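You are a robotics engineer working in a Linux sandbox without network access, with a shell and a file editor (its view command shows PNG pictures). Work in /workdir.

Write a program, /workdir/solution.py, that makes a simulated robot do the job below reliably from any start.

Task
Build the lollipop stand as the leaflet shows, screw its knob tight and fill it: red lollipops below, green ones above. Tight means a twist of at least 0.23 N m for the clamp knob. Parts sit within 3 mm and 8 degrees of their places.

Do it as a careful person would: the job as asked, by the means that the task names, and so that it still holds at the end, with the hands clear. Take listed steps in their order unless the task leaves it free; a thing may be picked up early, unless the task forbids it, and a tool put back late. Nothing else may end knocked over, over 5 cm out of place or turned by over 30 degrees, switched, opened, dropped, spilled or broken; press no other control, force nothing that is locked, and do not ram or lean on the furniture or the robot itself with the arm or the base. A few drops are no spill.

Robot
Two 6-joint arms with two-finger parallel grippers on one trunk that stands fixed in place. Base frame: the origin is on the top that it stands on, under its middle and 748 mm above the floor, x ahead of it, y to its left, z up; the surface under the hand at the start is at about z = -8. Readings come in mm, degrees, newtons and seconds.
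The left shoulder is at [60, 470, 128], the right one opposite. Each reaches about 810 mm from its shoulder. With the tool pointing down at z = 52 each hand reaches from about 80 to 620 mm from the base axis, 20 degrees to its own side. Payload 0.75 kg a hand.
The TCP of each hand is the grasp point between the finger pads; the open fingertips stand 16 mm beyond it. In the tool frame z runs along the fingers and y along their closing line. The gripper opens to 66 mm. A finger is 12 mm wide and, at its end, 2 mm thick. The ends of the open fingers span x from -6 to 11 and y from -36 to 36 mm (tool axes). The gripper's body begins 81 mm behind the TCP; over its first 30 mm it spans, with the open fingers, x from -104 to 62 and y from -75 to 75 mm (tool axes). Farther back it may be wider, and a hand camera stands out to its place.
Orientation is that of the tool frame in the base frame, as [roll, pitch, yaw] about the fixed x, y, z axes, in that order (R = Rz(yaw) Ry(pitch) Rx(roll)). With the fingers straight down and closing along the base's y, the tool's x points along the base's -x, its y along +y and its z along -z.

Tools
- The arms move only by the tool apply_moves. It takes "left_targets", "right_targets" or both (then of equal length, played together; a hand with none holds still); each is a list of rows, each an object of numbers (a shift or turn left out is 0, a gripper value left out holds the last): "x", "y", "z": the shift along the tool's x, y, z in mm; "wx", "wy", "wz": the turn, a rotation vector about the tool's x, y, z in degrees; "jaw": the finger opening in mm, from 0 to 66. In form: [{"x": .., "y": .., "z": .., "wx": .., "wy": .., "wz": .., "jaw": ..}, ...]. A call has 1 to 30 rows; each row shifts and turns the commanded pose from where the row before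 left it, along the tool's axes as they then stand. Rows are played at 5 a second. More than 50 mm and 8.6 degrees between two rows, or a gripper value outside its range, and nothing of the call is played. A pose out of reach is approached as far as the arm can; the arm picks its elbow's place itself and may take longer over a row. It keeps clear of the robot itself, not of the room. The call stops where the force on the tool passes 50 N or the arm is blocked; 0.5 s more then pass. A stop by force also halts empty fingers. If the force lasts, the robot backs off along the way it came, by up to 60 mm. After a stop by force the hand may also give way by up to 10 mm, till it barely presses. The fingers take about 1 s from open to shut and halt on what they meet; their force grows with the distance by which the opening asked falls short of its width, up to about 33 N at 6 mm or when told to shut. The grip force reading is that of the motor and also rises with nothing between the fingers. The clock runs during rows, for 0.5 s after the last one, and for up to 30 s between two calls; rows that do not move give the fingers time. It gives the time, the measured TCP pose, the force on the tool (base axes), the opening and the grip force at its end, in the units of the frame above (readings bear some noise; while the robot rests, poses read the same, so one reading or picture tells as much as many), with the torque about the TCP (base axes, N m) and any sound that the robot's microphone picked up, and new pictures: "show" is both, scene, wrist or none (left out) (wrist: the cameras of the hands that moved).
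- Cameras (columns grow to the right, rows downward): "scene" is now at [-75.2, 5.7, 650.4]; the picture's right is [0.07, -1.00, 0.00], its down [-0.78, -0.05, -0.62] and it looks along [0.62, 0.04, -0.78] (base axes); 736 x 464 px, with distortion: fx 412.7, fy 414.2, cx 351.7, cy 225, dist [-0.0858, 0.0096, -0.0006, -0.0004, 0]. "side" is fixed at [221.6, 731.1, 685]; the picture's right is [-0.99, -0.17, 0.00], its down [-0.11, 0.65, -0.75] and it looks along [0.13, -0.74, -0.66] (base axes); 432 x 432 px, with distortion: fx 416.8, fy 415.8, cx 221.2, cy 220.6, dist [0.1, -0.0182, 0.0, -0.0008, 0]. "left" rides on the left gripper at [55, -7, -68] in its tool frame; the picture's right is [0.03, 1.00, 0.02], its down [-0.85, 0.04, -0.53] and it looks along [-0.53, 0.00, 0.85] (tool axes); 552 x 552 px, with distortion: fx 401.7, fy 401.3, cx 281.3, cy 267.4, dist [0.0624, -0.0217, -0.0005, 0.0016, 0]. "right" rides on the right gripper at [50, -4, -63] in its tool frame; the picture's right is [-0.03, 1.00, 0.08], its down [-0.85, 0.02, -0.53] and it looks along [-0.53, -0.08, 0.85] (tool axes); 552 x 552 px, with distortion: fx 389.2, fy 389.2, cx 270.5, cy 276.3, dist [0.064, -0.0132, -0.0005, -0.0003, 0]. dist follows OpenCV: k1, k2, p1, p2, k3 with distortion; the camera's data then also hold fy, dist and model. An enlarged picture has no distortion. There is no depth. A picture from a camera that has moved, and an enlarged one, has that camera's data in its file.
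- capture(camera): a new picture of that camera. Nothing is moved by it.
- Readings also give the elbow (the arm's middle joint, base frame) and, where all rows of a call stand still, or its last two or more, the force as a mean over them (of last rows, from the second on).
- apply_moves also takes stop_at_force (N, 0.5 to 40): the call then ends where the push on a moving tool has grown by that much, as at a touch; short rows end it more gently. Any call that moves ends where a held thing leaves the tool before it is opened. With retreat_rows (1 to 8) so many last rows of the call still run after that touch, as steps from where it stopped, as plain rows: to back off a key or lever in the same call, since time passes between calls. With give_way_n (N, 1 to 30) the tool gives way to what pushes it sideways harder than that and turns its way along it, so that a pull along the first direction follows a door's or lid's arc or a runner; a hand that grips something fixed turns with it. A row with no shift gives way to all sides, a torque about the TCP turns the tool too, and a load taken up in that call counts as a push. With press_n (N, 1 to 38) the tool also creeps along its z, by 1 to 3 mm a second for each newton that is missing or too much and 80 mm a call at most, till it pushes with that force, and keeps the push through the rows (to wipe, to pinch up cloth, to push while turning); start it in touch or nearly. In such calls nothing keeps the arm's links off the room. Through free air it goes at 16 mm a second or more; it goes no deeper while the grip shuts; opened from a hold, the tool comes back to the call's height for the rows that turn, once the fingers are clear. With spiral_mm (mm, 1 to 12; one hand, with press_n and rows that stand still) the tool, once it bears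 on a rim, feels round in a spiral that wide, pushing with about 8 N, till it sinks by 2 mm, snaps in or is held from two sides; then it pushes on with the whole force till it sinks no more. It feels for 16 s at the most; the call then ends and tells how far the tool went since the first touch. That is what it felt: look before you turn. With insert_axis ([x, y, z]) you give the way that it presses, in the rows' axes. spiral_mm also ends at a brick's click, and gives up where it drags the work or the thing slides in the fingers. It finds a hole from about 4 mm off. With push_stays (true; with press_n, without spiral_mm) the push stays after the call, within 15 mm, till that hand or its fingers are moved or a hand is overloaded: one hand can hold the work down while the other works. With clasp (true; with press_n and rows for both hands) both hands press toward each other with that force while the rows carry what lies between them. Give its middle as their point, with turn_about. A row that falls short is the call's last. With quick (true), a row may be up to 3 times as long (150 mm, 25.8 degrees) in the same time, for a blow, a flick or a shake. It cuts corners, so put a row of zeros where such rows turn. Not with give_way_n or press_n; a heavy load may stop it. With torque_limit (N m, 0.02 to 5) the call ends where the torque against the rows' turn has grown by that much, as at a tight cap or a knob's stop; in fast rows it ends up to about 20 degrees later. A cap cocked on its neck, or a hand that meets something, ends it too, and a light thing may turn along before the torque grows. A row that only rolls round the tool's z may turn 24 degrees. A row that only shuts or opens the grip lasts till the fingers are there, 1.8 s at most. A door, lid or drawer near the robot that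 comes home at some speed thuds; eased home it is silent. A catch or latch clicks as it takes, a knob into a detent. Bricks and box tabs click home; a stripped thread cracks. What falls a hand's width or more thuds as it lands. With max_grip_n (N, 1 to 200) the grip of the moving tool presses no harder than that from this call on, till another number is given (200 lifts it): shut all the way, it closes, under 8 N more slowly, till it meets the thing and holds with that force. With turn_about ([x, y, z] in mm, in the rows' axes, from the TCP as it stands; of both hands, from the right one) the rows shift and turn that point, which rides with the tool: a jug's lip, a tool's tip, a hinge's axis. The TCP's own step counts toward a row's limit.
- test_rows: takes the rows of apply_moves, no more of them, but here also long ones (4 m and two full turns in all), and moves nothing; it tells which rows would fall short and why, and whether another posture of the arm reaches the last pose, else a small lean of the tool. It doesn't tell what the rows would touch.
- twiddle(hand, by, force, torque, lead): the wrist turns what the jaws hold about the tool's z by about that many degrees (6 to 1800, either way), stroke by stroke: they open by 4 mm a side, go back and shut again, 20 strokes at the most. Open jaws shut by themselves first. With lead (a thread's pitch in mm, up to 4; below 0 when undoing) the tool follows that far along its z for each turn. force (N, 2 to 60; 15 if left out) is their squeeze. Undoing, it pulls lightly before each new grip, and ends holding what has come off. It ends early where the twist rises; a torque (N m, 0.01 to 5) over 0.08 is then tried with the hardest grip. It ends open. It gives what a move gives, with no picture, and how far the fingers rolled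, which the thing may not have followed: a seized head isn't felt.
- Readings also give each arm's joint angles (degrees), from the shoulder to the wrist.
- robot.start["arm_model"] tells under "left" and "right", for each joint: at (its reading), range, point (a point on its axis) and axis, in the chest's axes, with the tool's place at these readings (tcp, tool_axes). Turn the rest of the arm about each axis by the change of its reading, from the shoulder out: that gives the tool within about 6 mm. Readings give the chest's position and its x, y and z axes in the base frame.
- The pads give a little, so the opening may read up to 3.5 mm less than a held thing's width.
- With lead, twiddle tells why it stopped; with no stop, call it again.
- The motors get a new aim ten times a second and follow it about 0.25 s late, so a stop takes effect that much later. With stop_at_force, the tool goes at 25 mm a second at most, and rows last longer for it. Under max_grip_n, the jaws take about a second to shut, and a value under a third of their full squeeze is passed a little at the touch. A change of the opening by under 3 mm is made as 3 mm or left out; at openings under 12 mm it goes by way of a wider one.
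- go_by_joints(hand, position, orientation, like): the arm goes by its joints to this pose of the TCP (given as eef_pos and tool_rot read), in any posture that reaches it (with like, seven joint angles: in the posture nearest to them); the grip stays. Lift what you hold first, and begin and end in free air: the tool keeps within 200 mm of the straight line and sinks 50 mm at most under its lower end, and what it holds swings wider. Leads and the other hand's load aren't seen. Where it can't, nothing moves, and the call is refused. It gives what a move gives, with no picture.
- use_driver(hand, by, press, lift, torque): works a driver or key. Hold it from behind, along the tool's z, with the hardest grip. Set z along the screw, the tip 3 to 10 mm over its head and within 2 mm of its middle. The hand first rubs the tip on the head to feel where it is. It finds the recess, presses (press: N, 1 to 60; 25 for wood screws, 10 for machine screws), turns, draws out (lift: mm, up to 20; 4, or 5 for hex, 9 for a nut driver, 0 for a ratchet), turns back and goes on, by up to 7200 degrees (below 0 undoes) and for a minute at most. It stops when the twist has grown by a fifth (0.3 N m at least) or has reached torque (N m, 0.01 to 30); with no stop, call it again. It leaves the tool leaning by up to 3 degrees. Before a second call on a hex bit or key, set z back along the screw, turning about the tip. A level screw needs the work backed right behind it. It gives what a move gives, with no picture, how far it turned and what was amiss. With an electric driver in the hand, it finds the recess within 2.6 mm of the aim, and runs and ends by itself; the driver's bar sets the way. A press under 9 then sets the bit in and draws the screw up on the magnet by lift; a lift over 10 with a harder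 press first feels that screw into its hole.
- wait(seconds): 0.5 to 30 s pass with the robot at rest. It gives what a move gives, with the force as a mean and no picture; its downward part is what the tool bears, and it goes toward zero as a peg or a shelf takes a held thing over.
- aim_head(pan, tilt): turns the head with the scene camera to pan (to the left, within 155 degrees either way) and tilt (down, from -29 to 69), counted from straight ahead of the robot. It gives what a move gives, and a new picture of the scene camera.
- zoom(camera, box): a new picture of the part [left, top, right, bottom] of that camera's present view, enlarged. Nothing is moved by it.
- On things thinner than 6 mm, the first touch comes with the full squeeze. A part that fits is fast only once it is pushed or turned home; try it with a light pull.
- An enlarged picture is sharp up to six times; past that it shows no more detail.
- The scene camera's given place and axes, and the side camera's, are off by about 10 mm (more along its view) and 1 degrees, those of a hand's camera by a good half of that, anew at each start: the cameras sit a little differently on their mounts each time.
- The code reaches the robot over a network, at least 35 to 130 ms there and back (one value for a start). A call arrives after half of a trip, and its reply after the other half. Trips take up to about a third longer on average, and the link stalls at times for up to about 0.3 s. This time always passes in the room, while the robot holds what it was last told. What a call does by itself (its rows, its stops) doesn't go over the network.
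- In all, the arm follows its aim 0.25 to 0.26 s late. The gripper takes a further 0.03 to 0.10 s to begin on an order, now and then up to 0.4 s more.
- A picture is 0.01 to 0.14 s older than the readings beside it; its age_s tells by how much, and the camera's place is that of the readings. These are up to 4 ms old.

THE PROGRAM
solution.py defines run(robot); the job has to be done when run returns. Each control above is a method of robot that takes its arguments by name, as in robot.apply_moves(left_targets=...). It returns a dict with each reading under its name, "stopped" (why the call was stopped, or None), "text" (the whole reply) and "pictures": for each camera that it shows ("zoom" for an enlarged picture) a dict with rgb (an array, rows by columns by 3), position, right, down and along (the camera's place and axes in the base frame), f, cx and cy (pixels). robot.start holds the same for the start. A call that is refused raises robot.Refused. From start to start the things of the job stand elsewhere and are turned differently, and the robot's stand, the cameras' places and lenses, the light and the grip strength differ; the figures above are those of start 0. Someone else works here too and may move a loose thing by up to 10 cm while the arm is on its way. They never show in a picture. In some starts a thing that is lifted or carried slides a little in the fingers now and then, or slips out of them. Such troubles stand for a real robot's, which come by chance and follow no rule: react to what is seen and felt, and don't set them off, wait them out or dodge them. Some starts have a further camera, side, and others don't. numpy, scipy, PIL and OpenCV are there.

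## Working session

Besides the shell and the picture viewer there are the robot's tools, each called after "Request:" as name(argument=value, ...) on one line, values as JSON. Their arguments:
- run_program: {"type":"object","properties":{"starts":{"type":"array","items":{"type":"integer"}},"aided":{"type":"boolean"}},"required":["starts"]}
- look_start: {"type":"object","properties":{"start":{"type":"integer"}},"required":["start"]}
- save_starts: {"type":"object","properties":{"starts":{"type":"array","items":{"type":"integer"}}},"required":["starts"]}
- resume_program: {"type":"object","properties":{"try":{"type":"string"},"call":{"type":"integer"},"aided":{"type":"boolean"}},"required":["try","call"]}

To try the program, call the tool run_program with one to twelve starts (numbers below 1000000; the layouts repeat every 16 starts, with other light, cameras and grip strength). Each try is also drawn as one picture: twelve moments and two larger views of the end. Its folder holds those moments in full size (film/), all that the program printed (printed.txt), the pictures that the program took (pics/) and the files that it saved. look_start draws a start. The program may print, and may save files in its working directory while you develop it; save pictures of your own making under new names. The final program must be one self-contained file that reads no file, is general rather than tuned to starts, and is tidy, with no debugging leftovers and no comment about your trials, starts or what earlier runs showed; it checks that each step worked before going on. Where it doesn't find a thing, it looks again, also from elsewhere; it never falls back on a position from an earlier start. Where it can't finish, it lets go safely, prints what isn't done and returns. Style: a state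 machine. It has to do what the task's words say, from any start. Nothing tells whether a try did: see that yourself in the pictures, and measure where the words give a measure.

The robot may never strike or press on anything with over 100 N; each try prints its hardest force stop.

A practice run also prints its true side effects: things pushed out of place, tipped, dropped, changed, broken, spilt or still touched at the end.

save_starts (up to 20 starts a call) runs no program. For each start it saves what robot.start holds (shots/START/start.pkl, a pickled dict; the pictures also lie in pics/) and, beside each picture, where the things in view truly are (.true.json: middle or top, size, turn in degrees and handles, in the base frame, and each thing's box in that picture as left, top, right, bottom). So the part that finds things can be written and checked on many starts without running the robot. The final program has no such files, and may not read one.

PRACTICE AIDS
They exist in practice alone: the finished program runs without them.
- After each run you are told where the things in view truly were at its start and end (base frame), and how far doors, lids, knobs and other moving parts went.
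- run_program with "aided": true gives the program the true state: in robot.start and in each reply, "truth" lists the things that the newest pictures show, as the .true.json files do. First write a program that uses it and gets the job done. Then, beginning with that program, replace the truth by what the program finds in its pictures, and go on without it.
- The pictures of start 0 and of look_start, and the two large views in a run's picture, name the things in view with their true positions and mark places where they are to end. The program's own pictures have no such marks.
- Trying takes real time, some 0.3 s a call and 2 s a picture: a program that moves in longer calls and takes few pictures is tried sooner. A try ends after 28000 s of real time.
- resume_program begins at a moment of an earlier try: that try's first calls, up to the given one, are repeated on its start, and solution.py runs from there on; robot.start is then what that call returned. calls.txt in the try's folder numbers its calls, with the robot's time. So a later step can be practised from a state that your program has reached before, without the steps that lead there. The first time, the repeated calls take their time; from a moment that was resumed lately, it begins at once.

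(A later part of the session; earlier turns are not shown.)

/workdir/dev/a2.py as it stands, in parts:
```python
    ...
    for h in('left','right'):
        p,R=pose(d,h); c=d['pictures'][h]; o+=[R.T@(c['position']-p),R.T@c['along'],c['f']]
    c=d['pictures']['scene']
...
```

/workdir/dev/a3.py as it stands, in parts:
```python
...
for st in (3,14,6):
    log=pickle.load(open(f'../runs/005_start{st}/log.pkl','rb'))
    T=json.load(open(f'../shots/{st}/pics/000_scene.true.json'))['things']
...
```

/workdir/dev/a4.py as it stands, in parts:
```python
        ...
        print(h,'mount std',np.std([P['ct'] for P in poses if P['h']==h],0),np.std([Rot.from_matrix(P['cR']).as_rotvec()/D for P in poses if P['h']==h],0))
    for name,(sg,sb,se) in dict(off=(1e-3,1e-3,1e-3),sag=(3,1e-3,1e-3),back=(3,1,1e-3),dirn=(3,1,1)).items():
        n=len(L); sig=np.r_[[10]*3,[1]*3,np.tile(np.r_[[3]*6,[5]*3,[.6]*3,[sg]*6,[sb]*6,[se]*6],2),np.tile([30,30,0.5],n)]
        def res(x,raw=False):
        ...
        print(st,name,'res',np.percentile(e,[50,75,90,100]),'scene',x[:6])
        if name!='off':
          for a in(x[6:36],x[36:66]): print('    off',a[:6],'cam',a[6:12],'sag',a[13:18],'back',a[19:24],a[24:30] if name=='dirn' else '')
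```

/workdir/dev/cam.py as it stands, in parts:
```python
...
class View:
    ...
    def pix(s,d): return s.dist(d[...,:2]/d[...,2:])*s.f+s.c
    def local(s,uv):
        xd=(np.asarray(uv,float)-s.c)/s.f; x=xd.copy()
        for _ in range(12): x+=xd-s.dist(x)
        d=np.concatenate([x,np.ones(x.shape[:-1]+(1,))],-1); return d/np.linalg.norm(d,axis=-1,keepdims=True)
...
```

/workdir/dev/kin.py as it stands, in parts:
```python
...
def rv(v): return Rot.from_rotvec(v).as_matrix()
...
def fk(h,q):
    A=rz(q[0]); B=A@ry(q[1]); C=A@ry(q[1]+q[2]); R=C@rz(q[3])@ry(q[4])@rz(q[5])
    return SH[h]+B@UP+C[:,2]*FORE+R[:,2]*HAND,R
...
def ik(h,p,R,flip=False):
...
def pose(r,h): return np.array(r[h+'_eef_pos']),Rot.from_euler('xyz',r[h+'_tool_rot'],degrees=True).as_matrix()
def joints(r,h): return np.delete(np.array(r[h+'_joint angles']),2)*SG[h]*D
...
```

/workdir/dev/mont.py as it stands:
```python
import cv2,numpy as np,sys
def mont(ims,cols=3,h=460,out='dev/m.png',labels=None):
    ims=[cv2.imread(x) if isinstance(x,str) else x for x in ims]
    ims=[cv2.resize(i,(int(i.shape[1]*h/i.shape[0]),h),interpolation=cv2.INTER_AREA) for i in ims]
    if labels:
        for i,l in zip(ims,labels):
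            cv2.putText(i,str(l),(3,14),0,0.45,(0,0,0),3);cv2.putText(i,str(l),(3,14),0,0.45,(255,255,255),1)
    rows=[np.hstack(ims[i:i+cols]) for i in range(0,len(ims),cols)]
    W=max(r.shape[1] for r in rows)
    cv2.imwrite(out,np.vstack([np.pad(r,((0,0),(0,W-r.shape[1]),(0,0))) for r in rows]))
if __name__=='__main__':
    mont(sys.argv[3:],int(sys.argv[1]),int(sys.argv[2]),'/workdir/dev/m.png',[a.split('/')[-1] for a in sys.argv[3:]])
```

View /workdir/dev/m1.png

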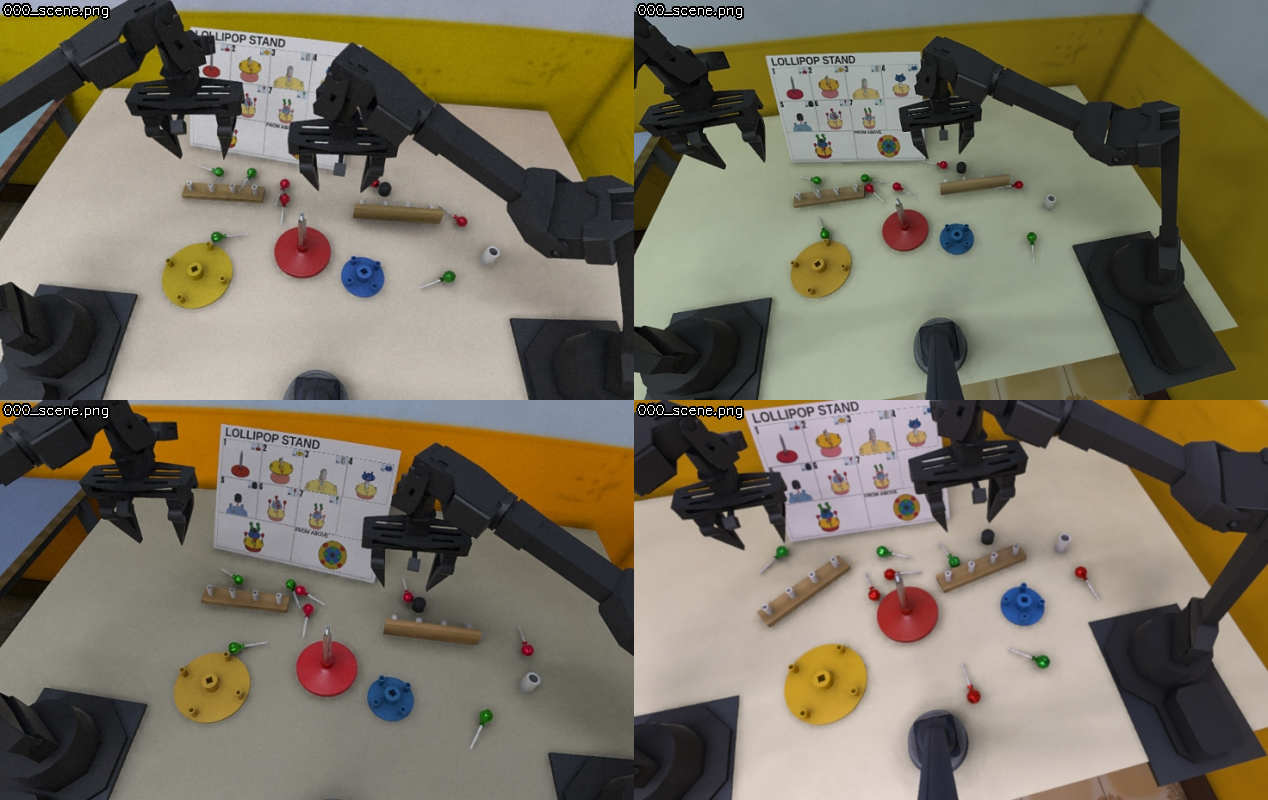

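View /workdir/dev/m.png

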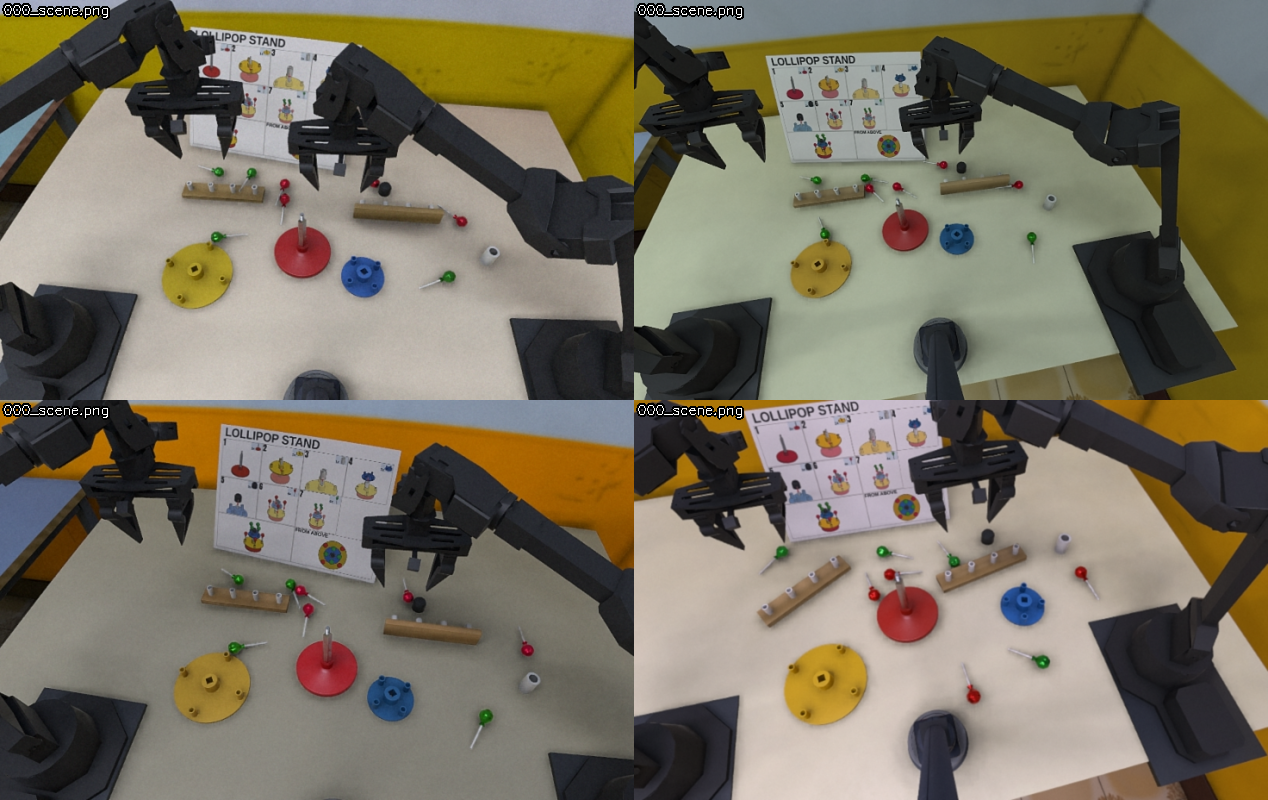

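```bash
cd /workdir/dev; sed -i "s#out='dev/m.png'#out='/workdir/dev/m.png'#" mont.py; python3 - <<'E'
s=open('a4.py').read()
s=s.replace(",sag=(3,1e-3,1e-3),back=(3,1,1e-3),dirn=(3,1,1)","").replace("[5]*3,[.6]*3","[8]*3,[.6]*3").replace("        if name!='off':","        np.save(f'x{st}.npy',x)\n        if name!='off':")
exec(s)
E
cat > a7.py <<'E'
from cam import *
from mont import mont
st=14
x=np.load(f'x{st}.npy'); log=pickle.load(open(f'../runs/008_start{st}/log.pkl','rb'))
H=[l for l in log if l[0]=='hand']; a=x[36:66]
def rect(l,k,ax,zr,wr,sc,step):
    p,R=fk('right',(ik('right',*pose(l[3],'right'))+joints(l[3],'right'))/2+a[:6]*D)
    v=View(l[k]['pictures']['zoom']); t=v.t+x[:3]; Rc=rv(x[3:6]*D)@v.R
    print('cam in tool',R.T@(t-p))
    Z,W=np.meshgrid(np.arange(*zr,1/sc),np.arange(*wr,1/sc)); P=p+Z[...,None]*R[:,2]+W[...,None]*R[:,ax]
    uv=v.pix((P-t)@Rc).astype(np.float32); im=cv2.remap((255*(v.rgb[...,::-1]/255.)**0.55).astype(np.uint8),uv[...,0],uv[...,1],1)
    o=im.copy()
    for z in range(zr[0],zr[1],step): u=int((z-zr[0])*sc); cv2.line(o,(u,0),(u,2000),(0,0,255)); cv2.putText(im,str(z),(u+1,10),0,.35,(255,0,0)); cv2.putText(o,str(z),(u+1,10),0,.35,(255,0,0))
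    for z in range(wr[0],wr[1],step): u=int((z-wr[0])*sc); cv2.line(o,(0,u),(2000,u),(0,0,255)); cv2.putText(im,str(z),(0,u-1),0,.35,(255,0,0)); cv2.putText(o,str(z),(0,u-1),0,.35,(255,0,0))
    return cv2.addWeighted(o,.3,im,.7,0)
mont([rect(H[2],4,0,(-220,30),(-120,80),2.6,20),rect(H[2],5,0,(-90,25),(-40,40),6.5,10),rect(H[4],4,1,(-220,30),(-100,100),2.6,20),rect(H[4],5,1,(-90,25),(-20,60),6.5,10)],2,520)
E
python3 a7.py
```

```text
left mount std [0.13 0.12 0.14] [0.06 0.06 0.04]
right mount std [0.14 0.18 0.17] [0.06 0.06 0.03]
3 off res [  0.46   0.7    0.96 125.17] scene [  3.92  -1.22 -12.14   1.53   0.29  -0.35]
left mount std [0.17 0.14 0.12] [0.08 0.08 0.04]
right mount std [0.17 0.14 0.16] [0.06 0.06 0.03]
14 off res [ 0.51  0.78  1.26 89.98] scene [16.53  5.05  2.59  0.24 -0.54 -0.97]
left mount std [0.2  0.14 0.18] [0.05 0.06 0.04]
right mount std [0.13 0.14 0.14] [0.05 0.05 0.03]
6 off res [0.47 0.67 0.95 5.29] scene [ -4.98   6.11 -10.33   0.61  -0.53  -0.9 ]
cam in tool [  29.79721542 -467.11290488  -54.81299397]
cam in tool [  29.79721542 -467.11290488  -54.81299397]
cam in tool [-466.94984687  -32.79519166  -54.94880242]
cam in tool [-466.94984687  -32.79519166  -54.94880242]
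```

View /workdir/dev/m.png

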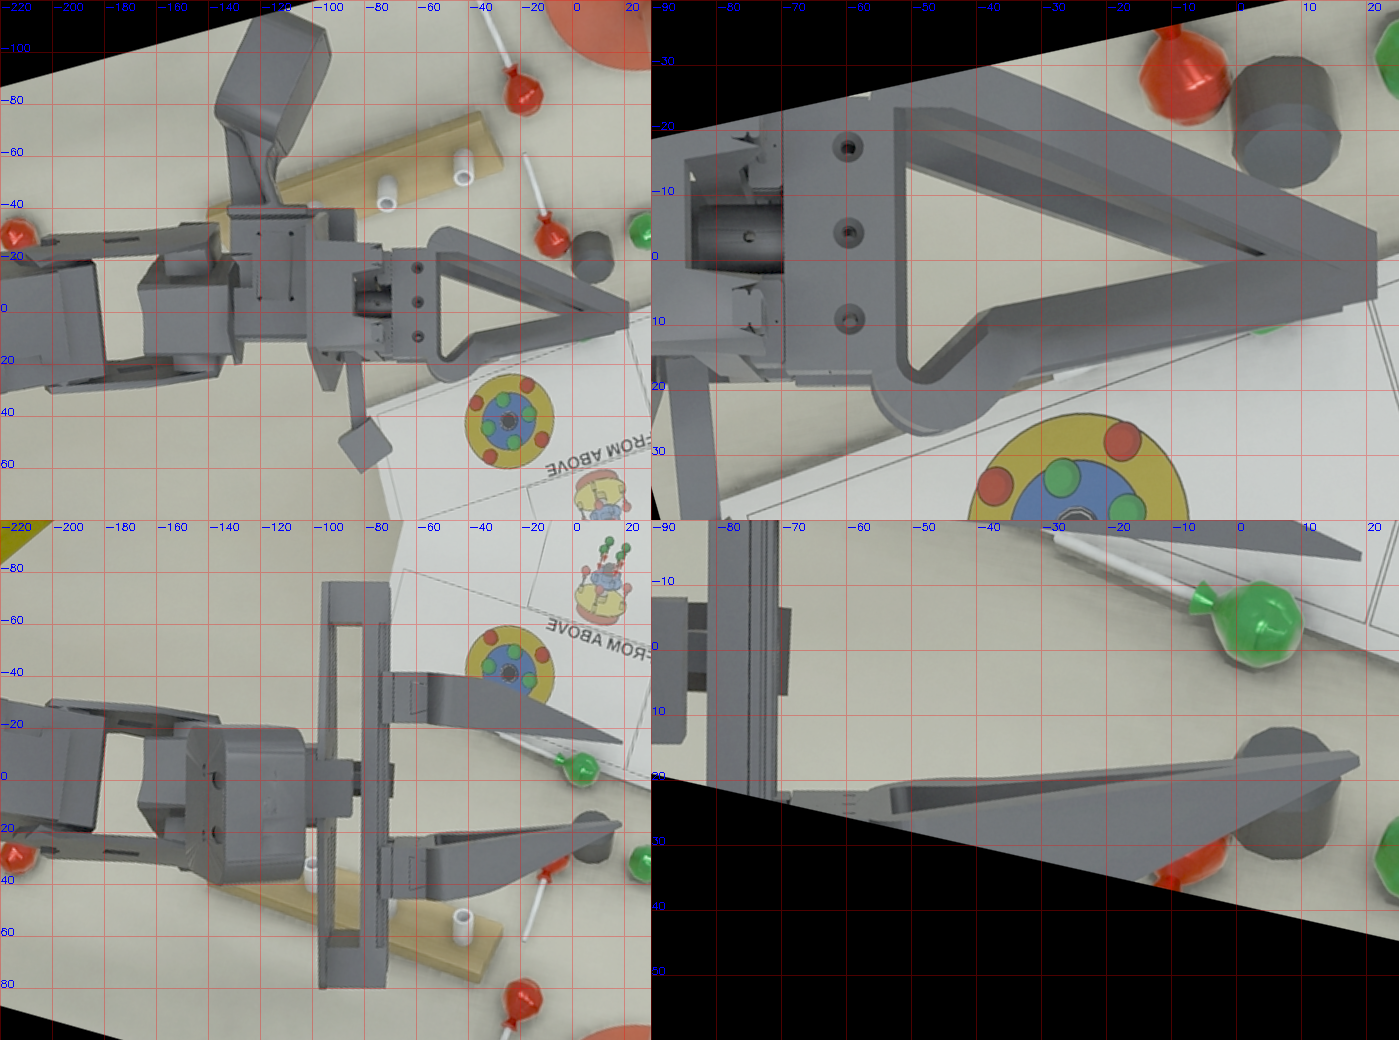

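```bash
cd /workdir
cd dev; python3 -c "import scipy,cv2,numpy;print(scipy.__version__,cv2.__version__,numpy.__version__)"; cat > a8.py <<'E'
from cam import *
from mont import mont
import json
def load(f):
    p=json.load(open(f+'.json')); p['rgb']=cv2.imread(f+'.png')[...,::-1]; return View(p)
def grid(v,O,ex,ey,zr,wr,sc,step):
    Z,W=np.meshgrid(np.arange(*zr,1/sc),np.arange(*wr,1/sc)); P=O+Z[...,None]*ex+W[...,None]*ey
    uv=v.pix((P-v.t)@v.R).astype(np.float32); im=cv2.remap(np.ascontiguousarray(v.rgb[...,::-1]),uv[...,0],uv[...,1],cv2.INTER_CUBIC); o=im.copy()
    for z in range(zr[0],zr[1],step): u=int((z-zr[0])*sc); cv2.line(o,(u,0),(u,2000),(0,0,0)); [cv2.putText(i,str(z),(u+1,10),0,.35,(255,0,255)) for i in(im,o)]
    for z in range(wr[0],wr[1],step): u=int((z-wr[0])*sc); cv2.line(o,(0,u),(2000,u),(0,0,0)); [cv2.putText(i,str(z),(0,u-1),0,.35,(255,0,255)) for i in(im,o)]
    return cv2.addWeighted(o,.2,im,.8,0)
if __name__=='__main__':
    st=14; x=np.load(f'x{st}.npy'); log=pickle.load(open(f'../runs/005_start{st}/log.pkl','rb')); V=[]
    for t,h,qc,r in log:
        if t!='pose': continue
        a=x[6:36] if h=='left' else x[36:66]; v=View(r['pictures'][h]); p,R=pose(r,h); ct=R.T@(v.t-p); cR=R.T@v.R
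        p,R=fk(h,ik(h,p,R)+D*a[:6]); v.t=p+R@(ct+a[6:9]); v.R=R@rv(a[9:12]*D)@cR; V.append(v)
    ims=[]
    for O,H,W in (((297,3,-8),150,65),):
        O=np.array(O,float); c=[]
        for v in V:
            d=O+[0,0,H/2]-v.t; P=(np.array([O,O+[0,0,H]])-v.t)@v.R; uv=v.pix(P)
            if P[:,2].min()>0 and uv.min()>5 and uv.max()<547 and abs(uv[:,0]-300).max()<170: c.append((np.hypot(*d[:2])/(d@d),v))
        c.sort(key=lambda a:-a[0])
        for _,v in c[:3]:
            d=O-v.t; e=np.cross(d,[0,0,1]); e/=np.linalg.norm(e); print(np.degrees(np.arctan2(d[2]+H,np.hypot(*d[:2]))))
            ims.append(grid(v,O,e,np.array([0,0,-1.]),(-40,40),(-160,0),5,10))
    mont(ims,3,800)
E
python3 a8.py
```

```text
1.16.1 4.12.0 2.3.5
-19.793715157295008
-30.59358280971369
-39.636343460033125
```

View /workdir/dev/m.png

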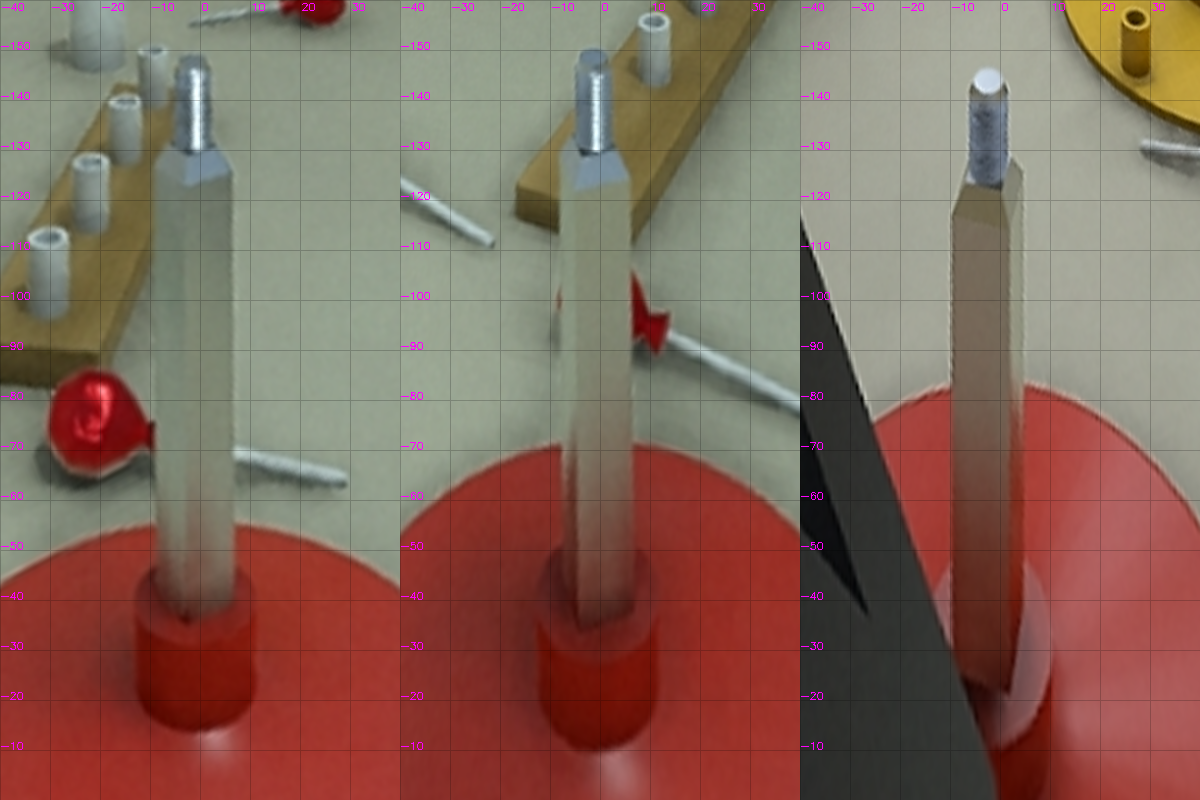

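```bash
cd /workdir/dev; cat > a9.py <<'E'
from a8 import *
def onp(v,uv,z): d=v.R@v.local(uv); return v.t+d*(z-v.t[2])/d[2]
X,Y,Z=np.eye(3); ims=[]
v=load('../runs/003_start1/pics/004_zoom'); O=onp(v,(409,237),19.5); ims.append(grid(v,O,-Y,-X,(-50,50),(-50,50),5,5))
v=load('../runs/003_start1/pics/003_zoom'); O=onp(v,(387,231),19.5); d=O-v.t; e=np.cross(d,Z); e/=np.linalg.norm(e)
ims.append(grid(v,O-26.5*Z,e,-Z,(-25,25),(-50,25),500/75,5)); print('elev',np.degrees(np.arctan2(d[2],np.hypot(*d[:2]))))
for z in (12,14,16,18):
    S=np.array([onp(v,u,z) for u in((354,117),(532,157),(431,362),(240,316))]); print(z+7,S.mean(0)-O,np.linalg.norm(S-S.mean(0),axis=1),np.degrees(np.arctan2(*(S-S.mean(0)).T[1::-1])))
S=np.array([onp(v,u,19.5) for u in((379,214),(408,219),(396,247),(366,242))]); print('hole',np.linalg.norm(S-S.mean(0),axis=1)*2**.5,np.degrees(np.arctan2(*(S-S.mean(0)).T[1::-1])))
v=load('../runs/003_start1/pics/004_zoom')
S=np.array([onp(v,u,14) for u in((346,120),(521,177),(476,366),(292,302))]); print(np.linalg.norm(S-S.mean(0),axis=1),np.degrees(np.arctan2(*(S-S.mean(0)).T[1::-1])))
S=np.array([onp(v,u,19.5) for u in((378,226),(417,205),(440,247),(402,270))]); print('hole',np.linalg.norm(S-S.mean(0),axis=1)*2**.5,np.degrees(np.arctan2(*(S-S.mean(0)).T[1::-1])))
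v=load('../runs/003_start1/pics/006_zoom'); O=onp(v,(330,198),5); T=onp(v,(537,334),-5); u=(T-O)/np.linalg.norm(T-O); w=np.cross(u,O-v.t); w/=np.linalg.norm(w)
ims.append(grid(v,O,w,u,(-20,20),(-15,75),500/90,5))
v=load('../runs/003_start1/pics/005_zoom'); O=onp(v,(157,28),28); d=O-v.t;  print('elev',np.degrees(np.arctan2(d[2],np.hypot(*d[:2]))))
ims.append(grid(v,O-35*Z,-Y,-Z,(-60,40),(-50,40),500/90,5))
mont(ims,4,500)
E
python3 a9.py
```

```text
elev -59.9506978804554
19 [ 1.90753513  1.40954063 -7.5       ] [61.67172391 62.45151261 60.91063815 62.12167994] [  33.25366687  -58.00738224 -147.04520498  122.68874085]
21 [ 1.18159316  0.51673161 -5.5       ] [61.48143782 62.2588205  60.72270036 61.93000552] [  33.25366687  -58.00738224 -147.04520498  122.68874085]
23 [ 0.45565118 -0.37607742 -3.5       ] [61.29115172 62.06612839 60.53476257 61.7383311 ] [  33.25366687  -58.00738224 -147.04520498  122.68874085]
25 [-0.27029079 -1.26888644 -1.5       ] [61.10086562 61.87343628 60.34682478 61.54665668] [  33.25366687  -58.00738224 -147.04520498  122.68874085]
hole [12.77952333 12.47219391 12.86835904 12.64615472] [  40.36099617  -57.25187171 -138.91054973  122.4520561 ]
[34.63192189 34.64714456 34.70658442 34.64558053] [  27.21373829  -63.05223906 -152.78954876  116.82427241]
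hole [12.07657771 11.80863051 11.77327526 11.99040297] [  71.50100401  -16.63977682 -107.6801341   164.78858718]
elev -50.46391431328823
```

View /workdir/dev/m.png

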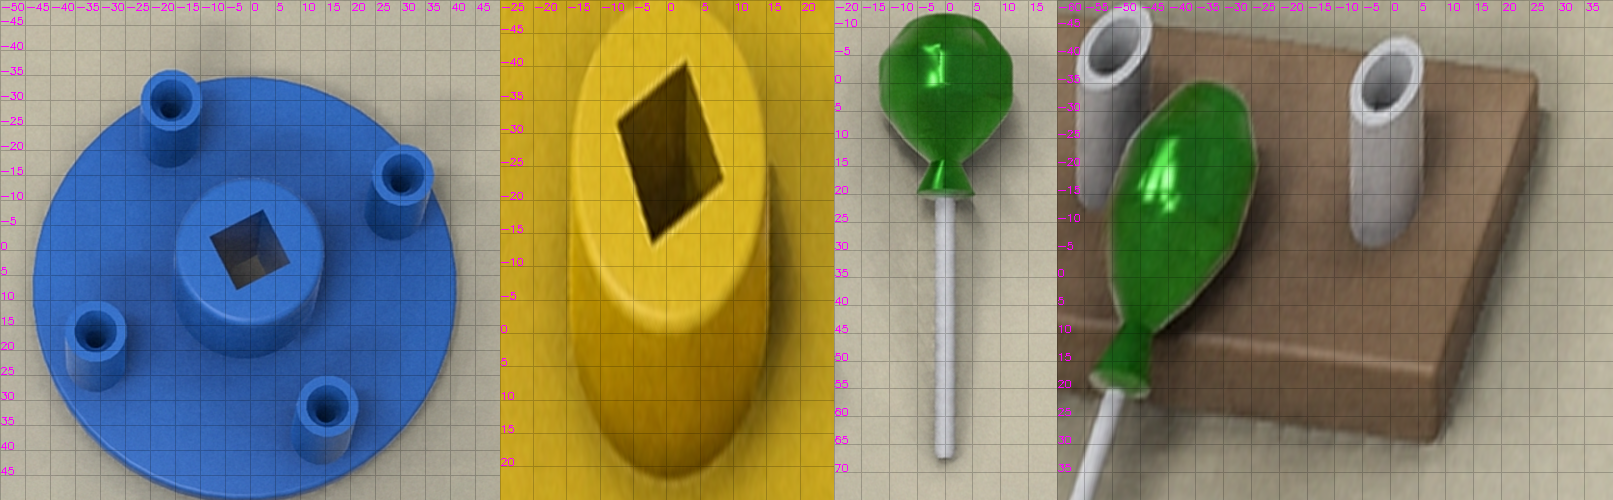

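```bash
cd /workdir/dev; cat > a10.py <<'E'
from a8 import *
np.set_printoptions(precision=2,suppress=True,linewidth=200)
def onp(v,uv,z): d=v.R@v.local(uv); return v.t+d*(z-v.t[2])/d[2]
def cmp(n,z):
    H,W=z.rgb.shape[:2]; uv=np.stack(np.meshgrid(np.arange(W),np.arange(H)),-1); m=n.pix(z.local(uv)).astype(np.float32)
    a=cv2.remap(np.ascontiguousarray(n.rgb[...,2]).astype(np.float32),m[...,0],m[...,1],cv2.INTER_CUBIC); b=cv2.GaussianBlur(z.rgb[...,2].astype(np.float32),(0,0),z.f[0]/n.f[0]*.5)
    M=cv2.findTransformECC(a,b,np.eye(2,3,dtype=np.float32),cv2.MOTION_TRANSLATION)[1]
    k=z.f[0]/n.f[0]; print('zoom %.1f'%k,'at',m[H//2,W//2],'shift native px',M[:,2]/k,'half-pixel prediction %.2f'%(.5-.5/k))
n=load('../runs/003_start1/pics/001_scene')
for i in range(3,8): cmp(n,load(f'../runs/003_start1/pics/00{i}_zoom'))
for st in(3,14):
  log=pickle.load(open(f'../runs/008_start{st}/log.pkl','rb'))
  for l in log[1:10:5]: cmp(View(l[3]['pictures'][l[1]]),View(l[4]['pictures']['zoom']))
ims=[]
for st in (14,6):
    x=np.load(f'x{st}.npy'); log=pickle.load(open(f'../runs/005_start{st}/log.pkl','rb')); v=View(log[0][3]['pictures']['scene']); v.t=v.t+x[:3]; v.R=rv(x[3:6]*D)@v.R
    X,Y,Z=np.eye(3); ims.append(grid(v,np.zeros(3),-Y,-X,(-900,700),(-900,200),0.5,100))
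mont(ims,2,550)
E
python3 a10.py
```

```text
zoom 3.8 at [172.93 396.01] shift native px [0.4  0.36] half-pixel prediction 0.37
zoom 6.2 at [361.16 406.46] shift native px [0.39 0.81] half-pixel prediction 0.42
zoom 4.5 at [300.46 321.66] shift native px [0.39 0.49] half-pixel prediction 0.39
zoom 6.1 at [259.54 411.47] shift native px [0.35 0.41] half-pixel prediction 0.42
zoom 7.4 at [460.39 334.31] shift native px [0.48 0.49] half-pixel prediction 0.43
zoom 1.6 at [275.   236.48] shift native px [0.09 0.11] half-pixel prediction 0.19
zoom 1.6 at [275.26 236.51] shift native px [0.1  0.08] half-pixel prediction 0.19
zoom 1.6 at [275.31 237.48] shift native px [0.13 0.07] half-pixel prediction 0.19
zoom 1.6 at [274.68 237.36] shift native px [0.16 0.11] half-pixel prediction 0.19
```

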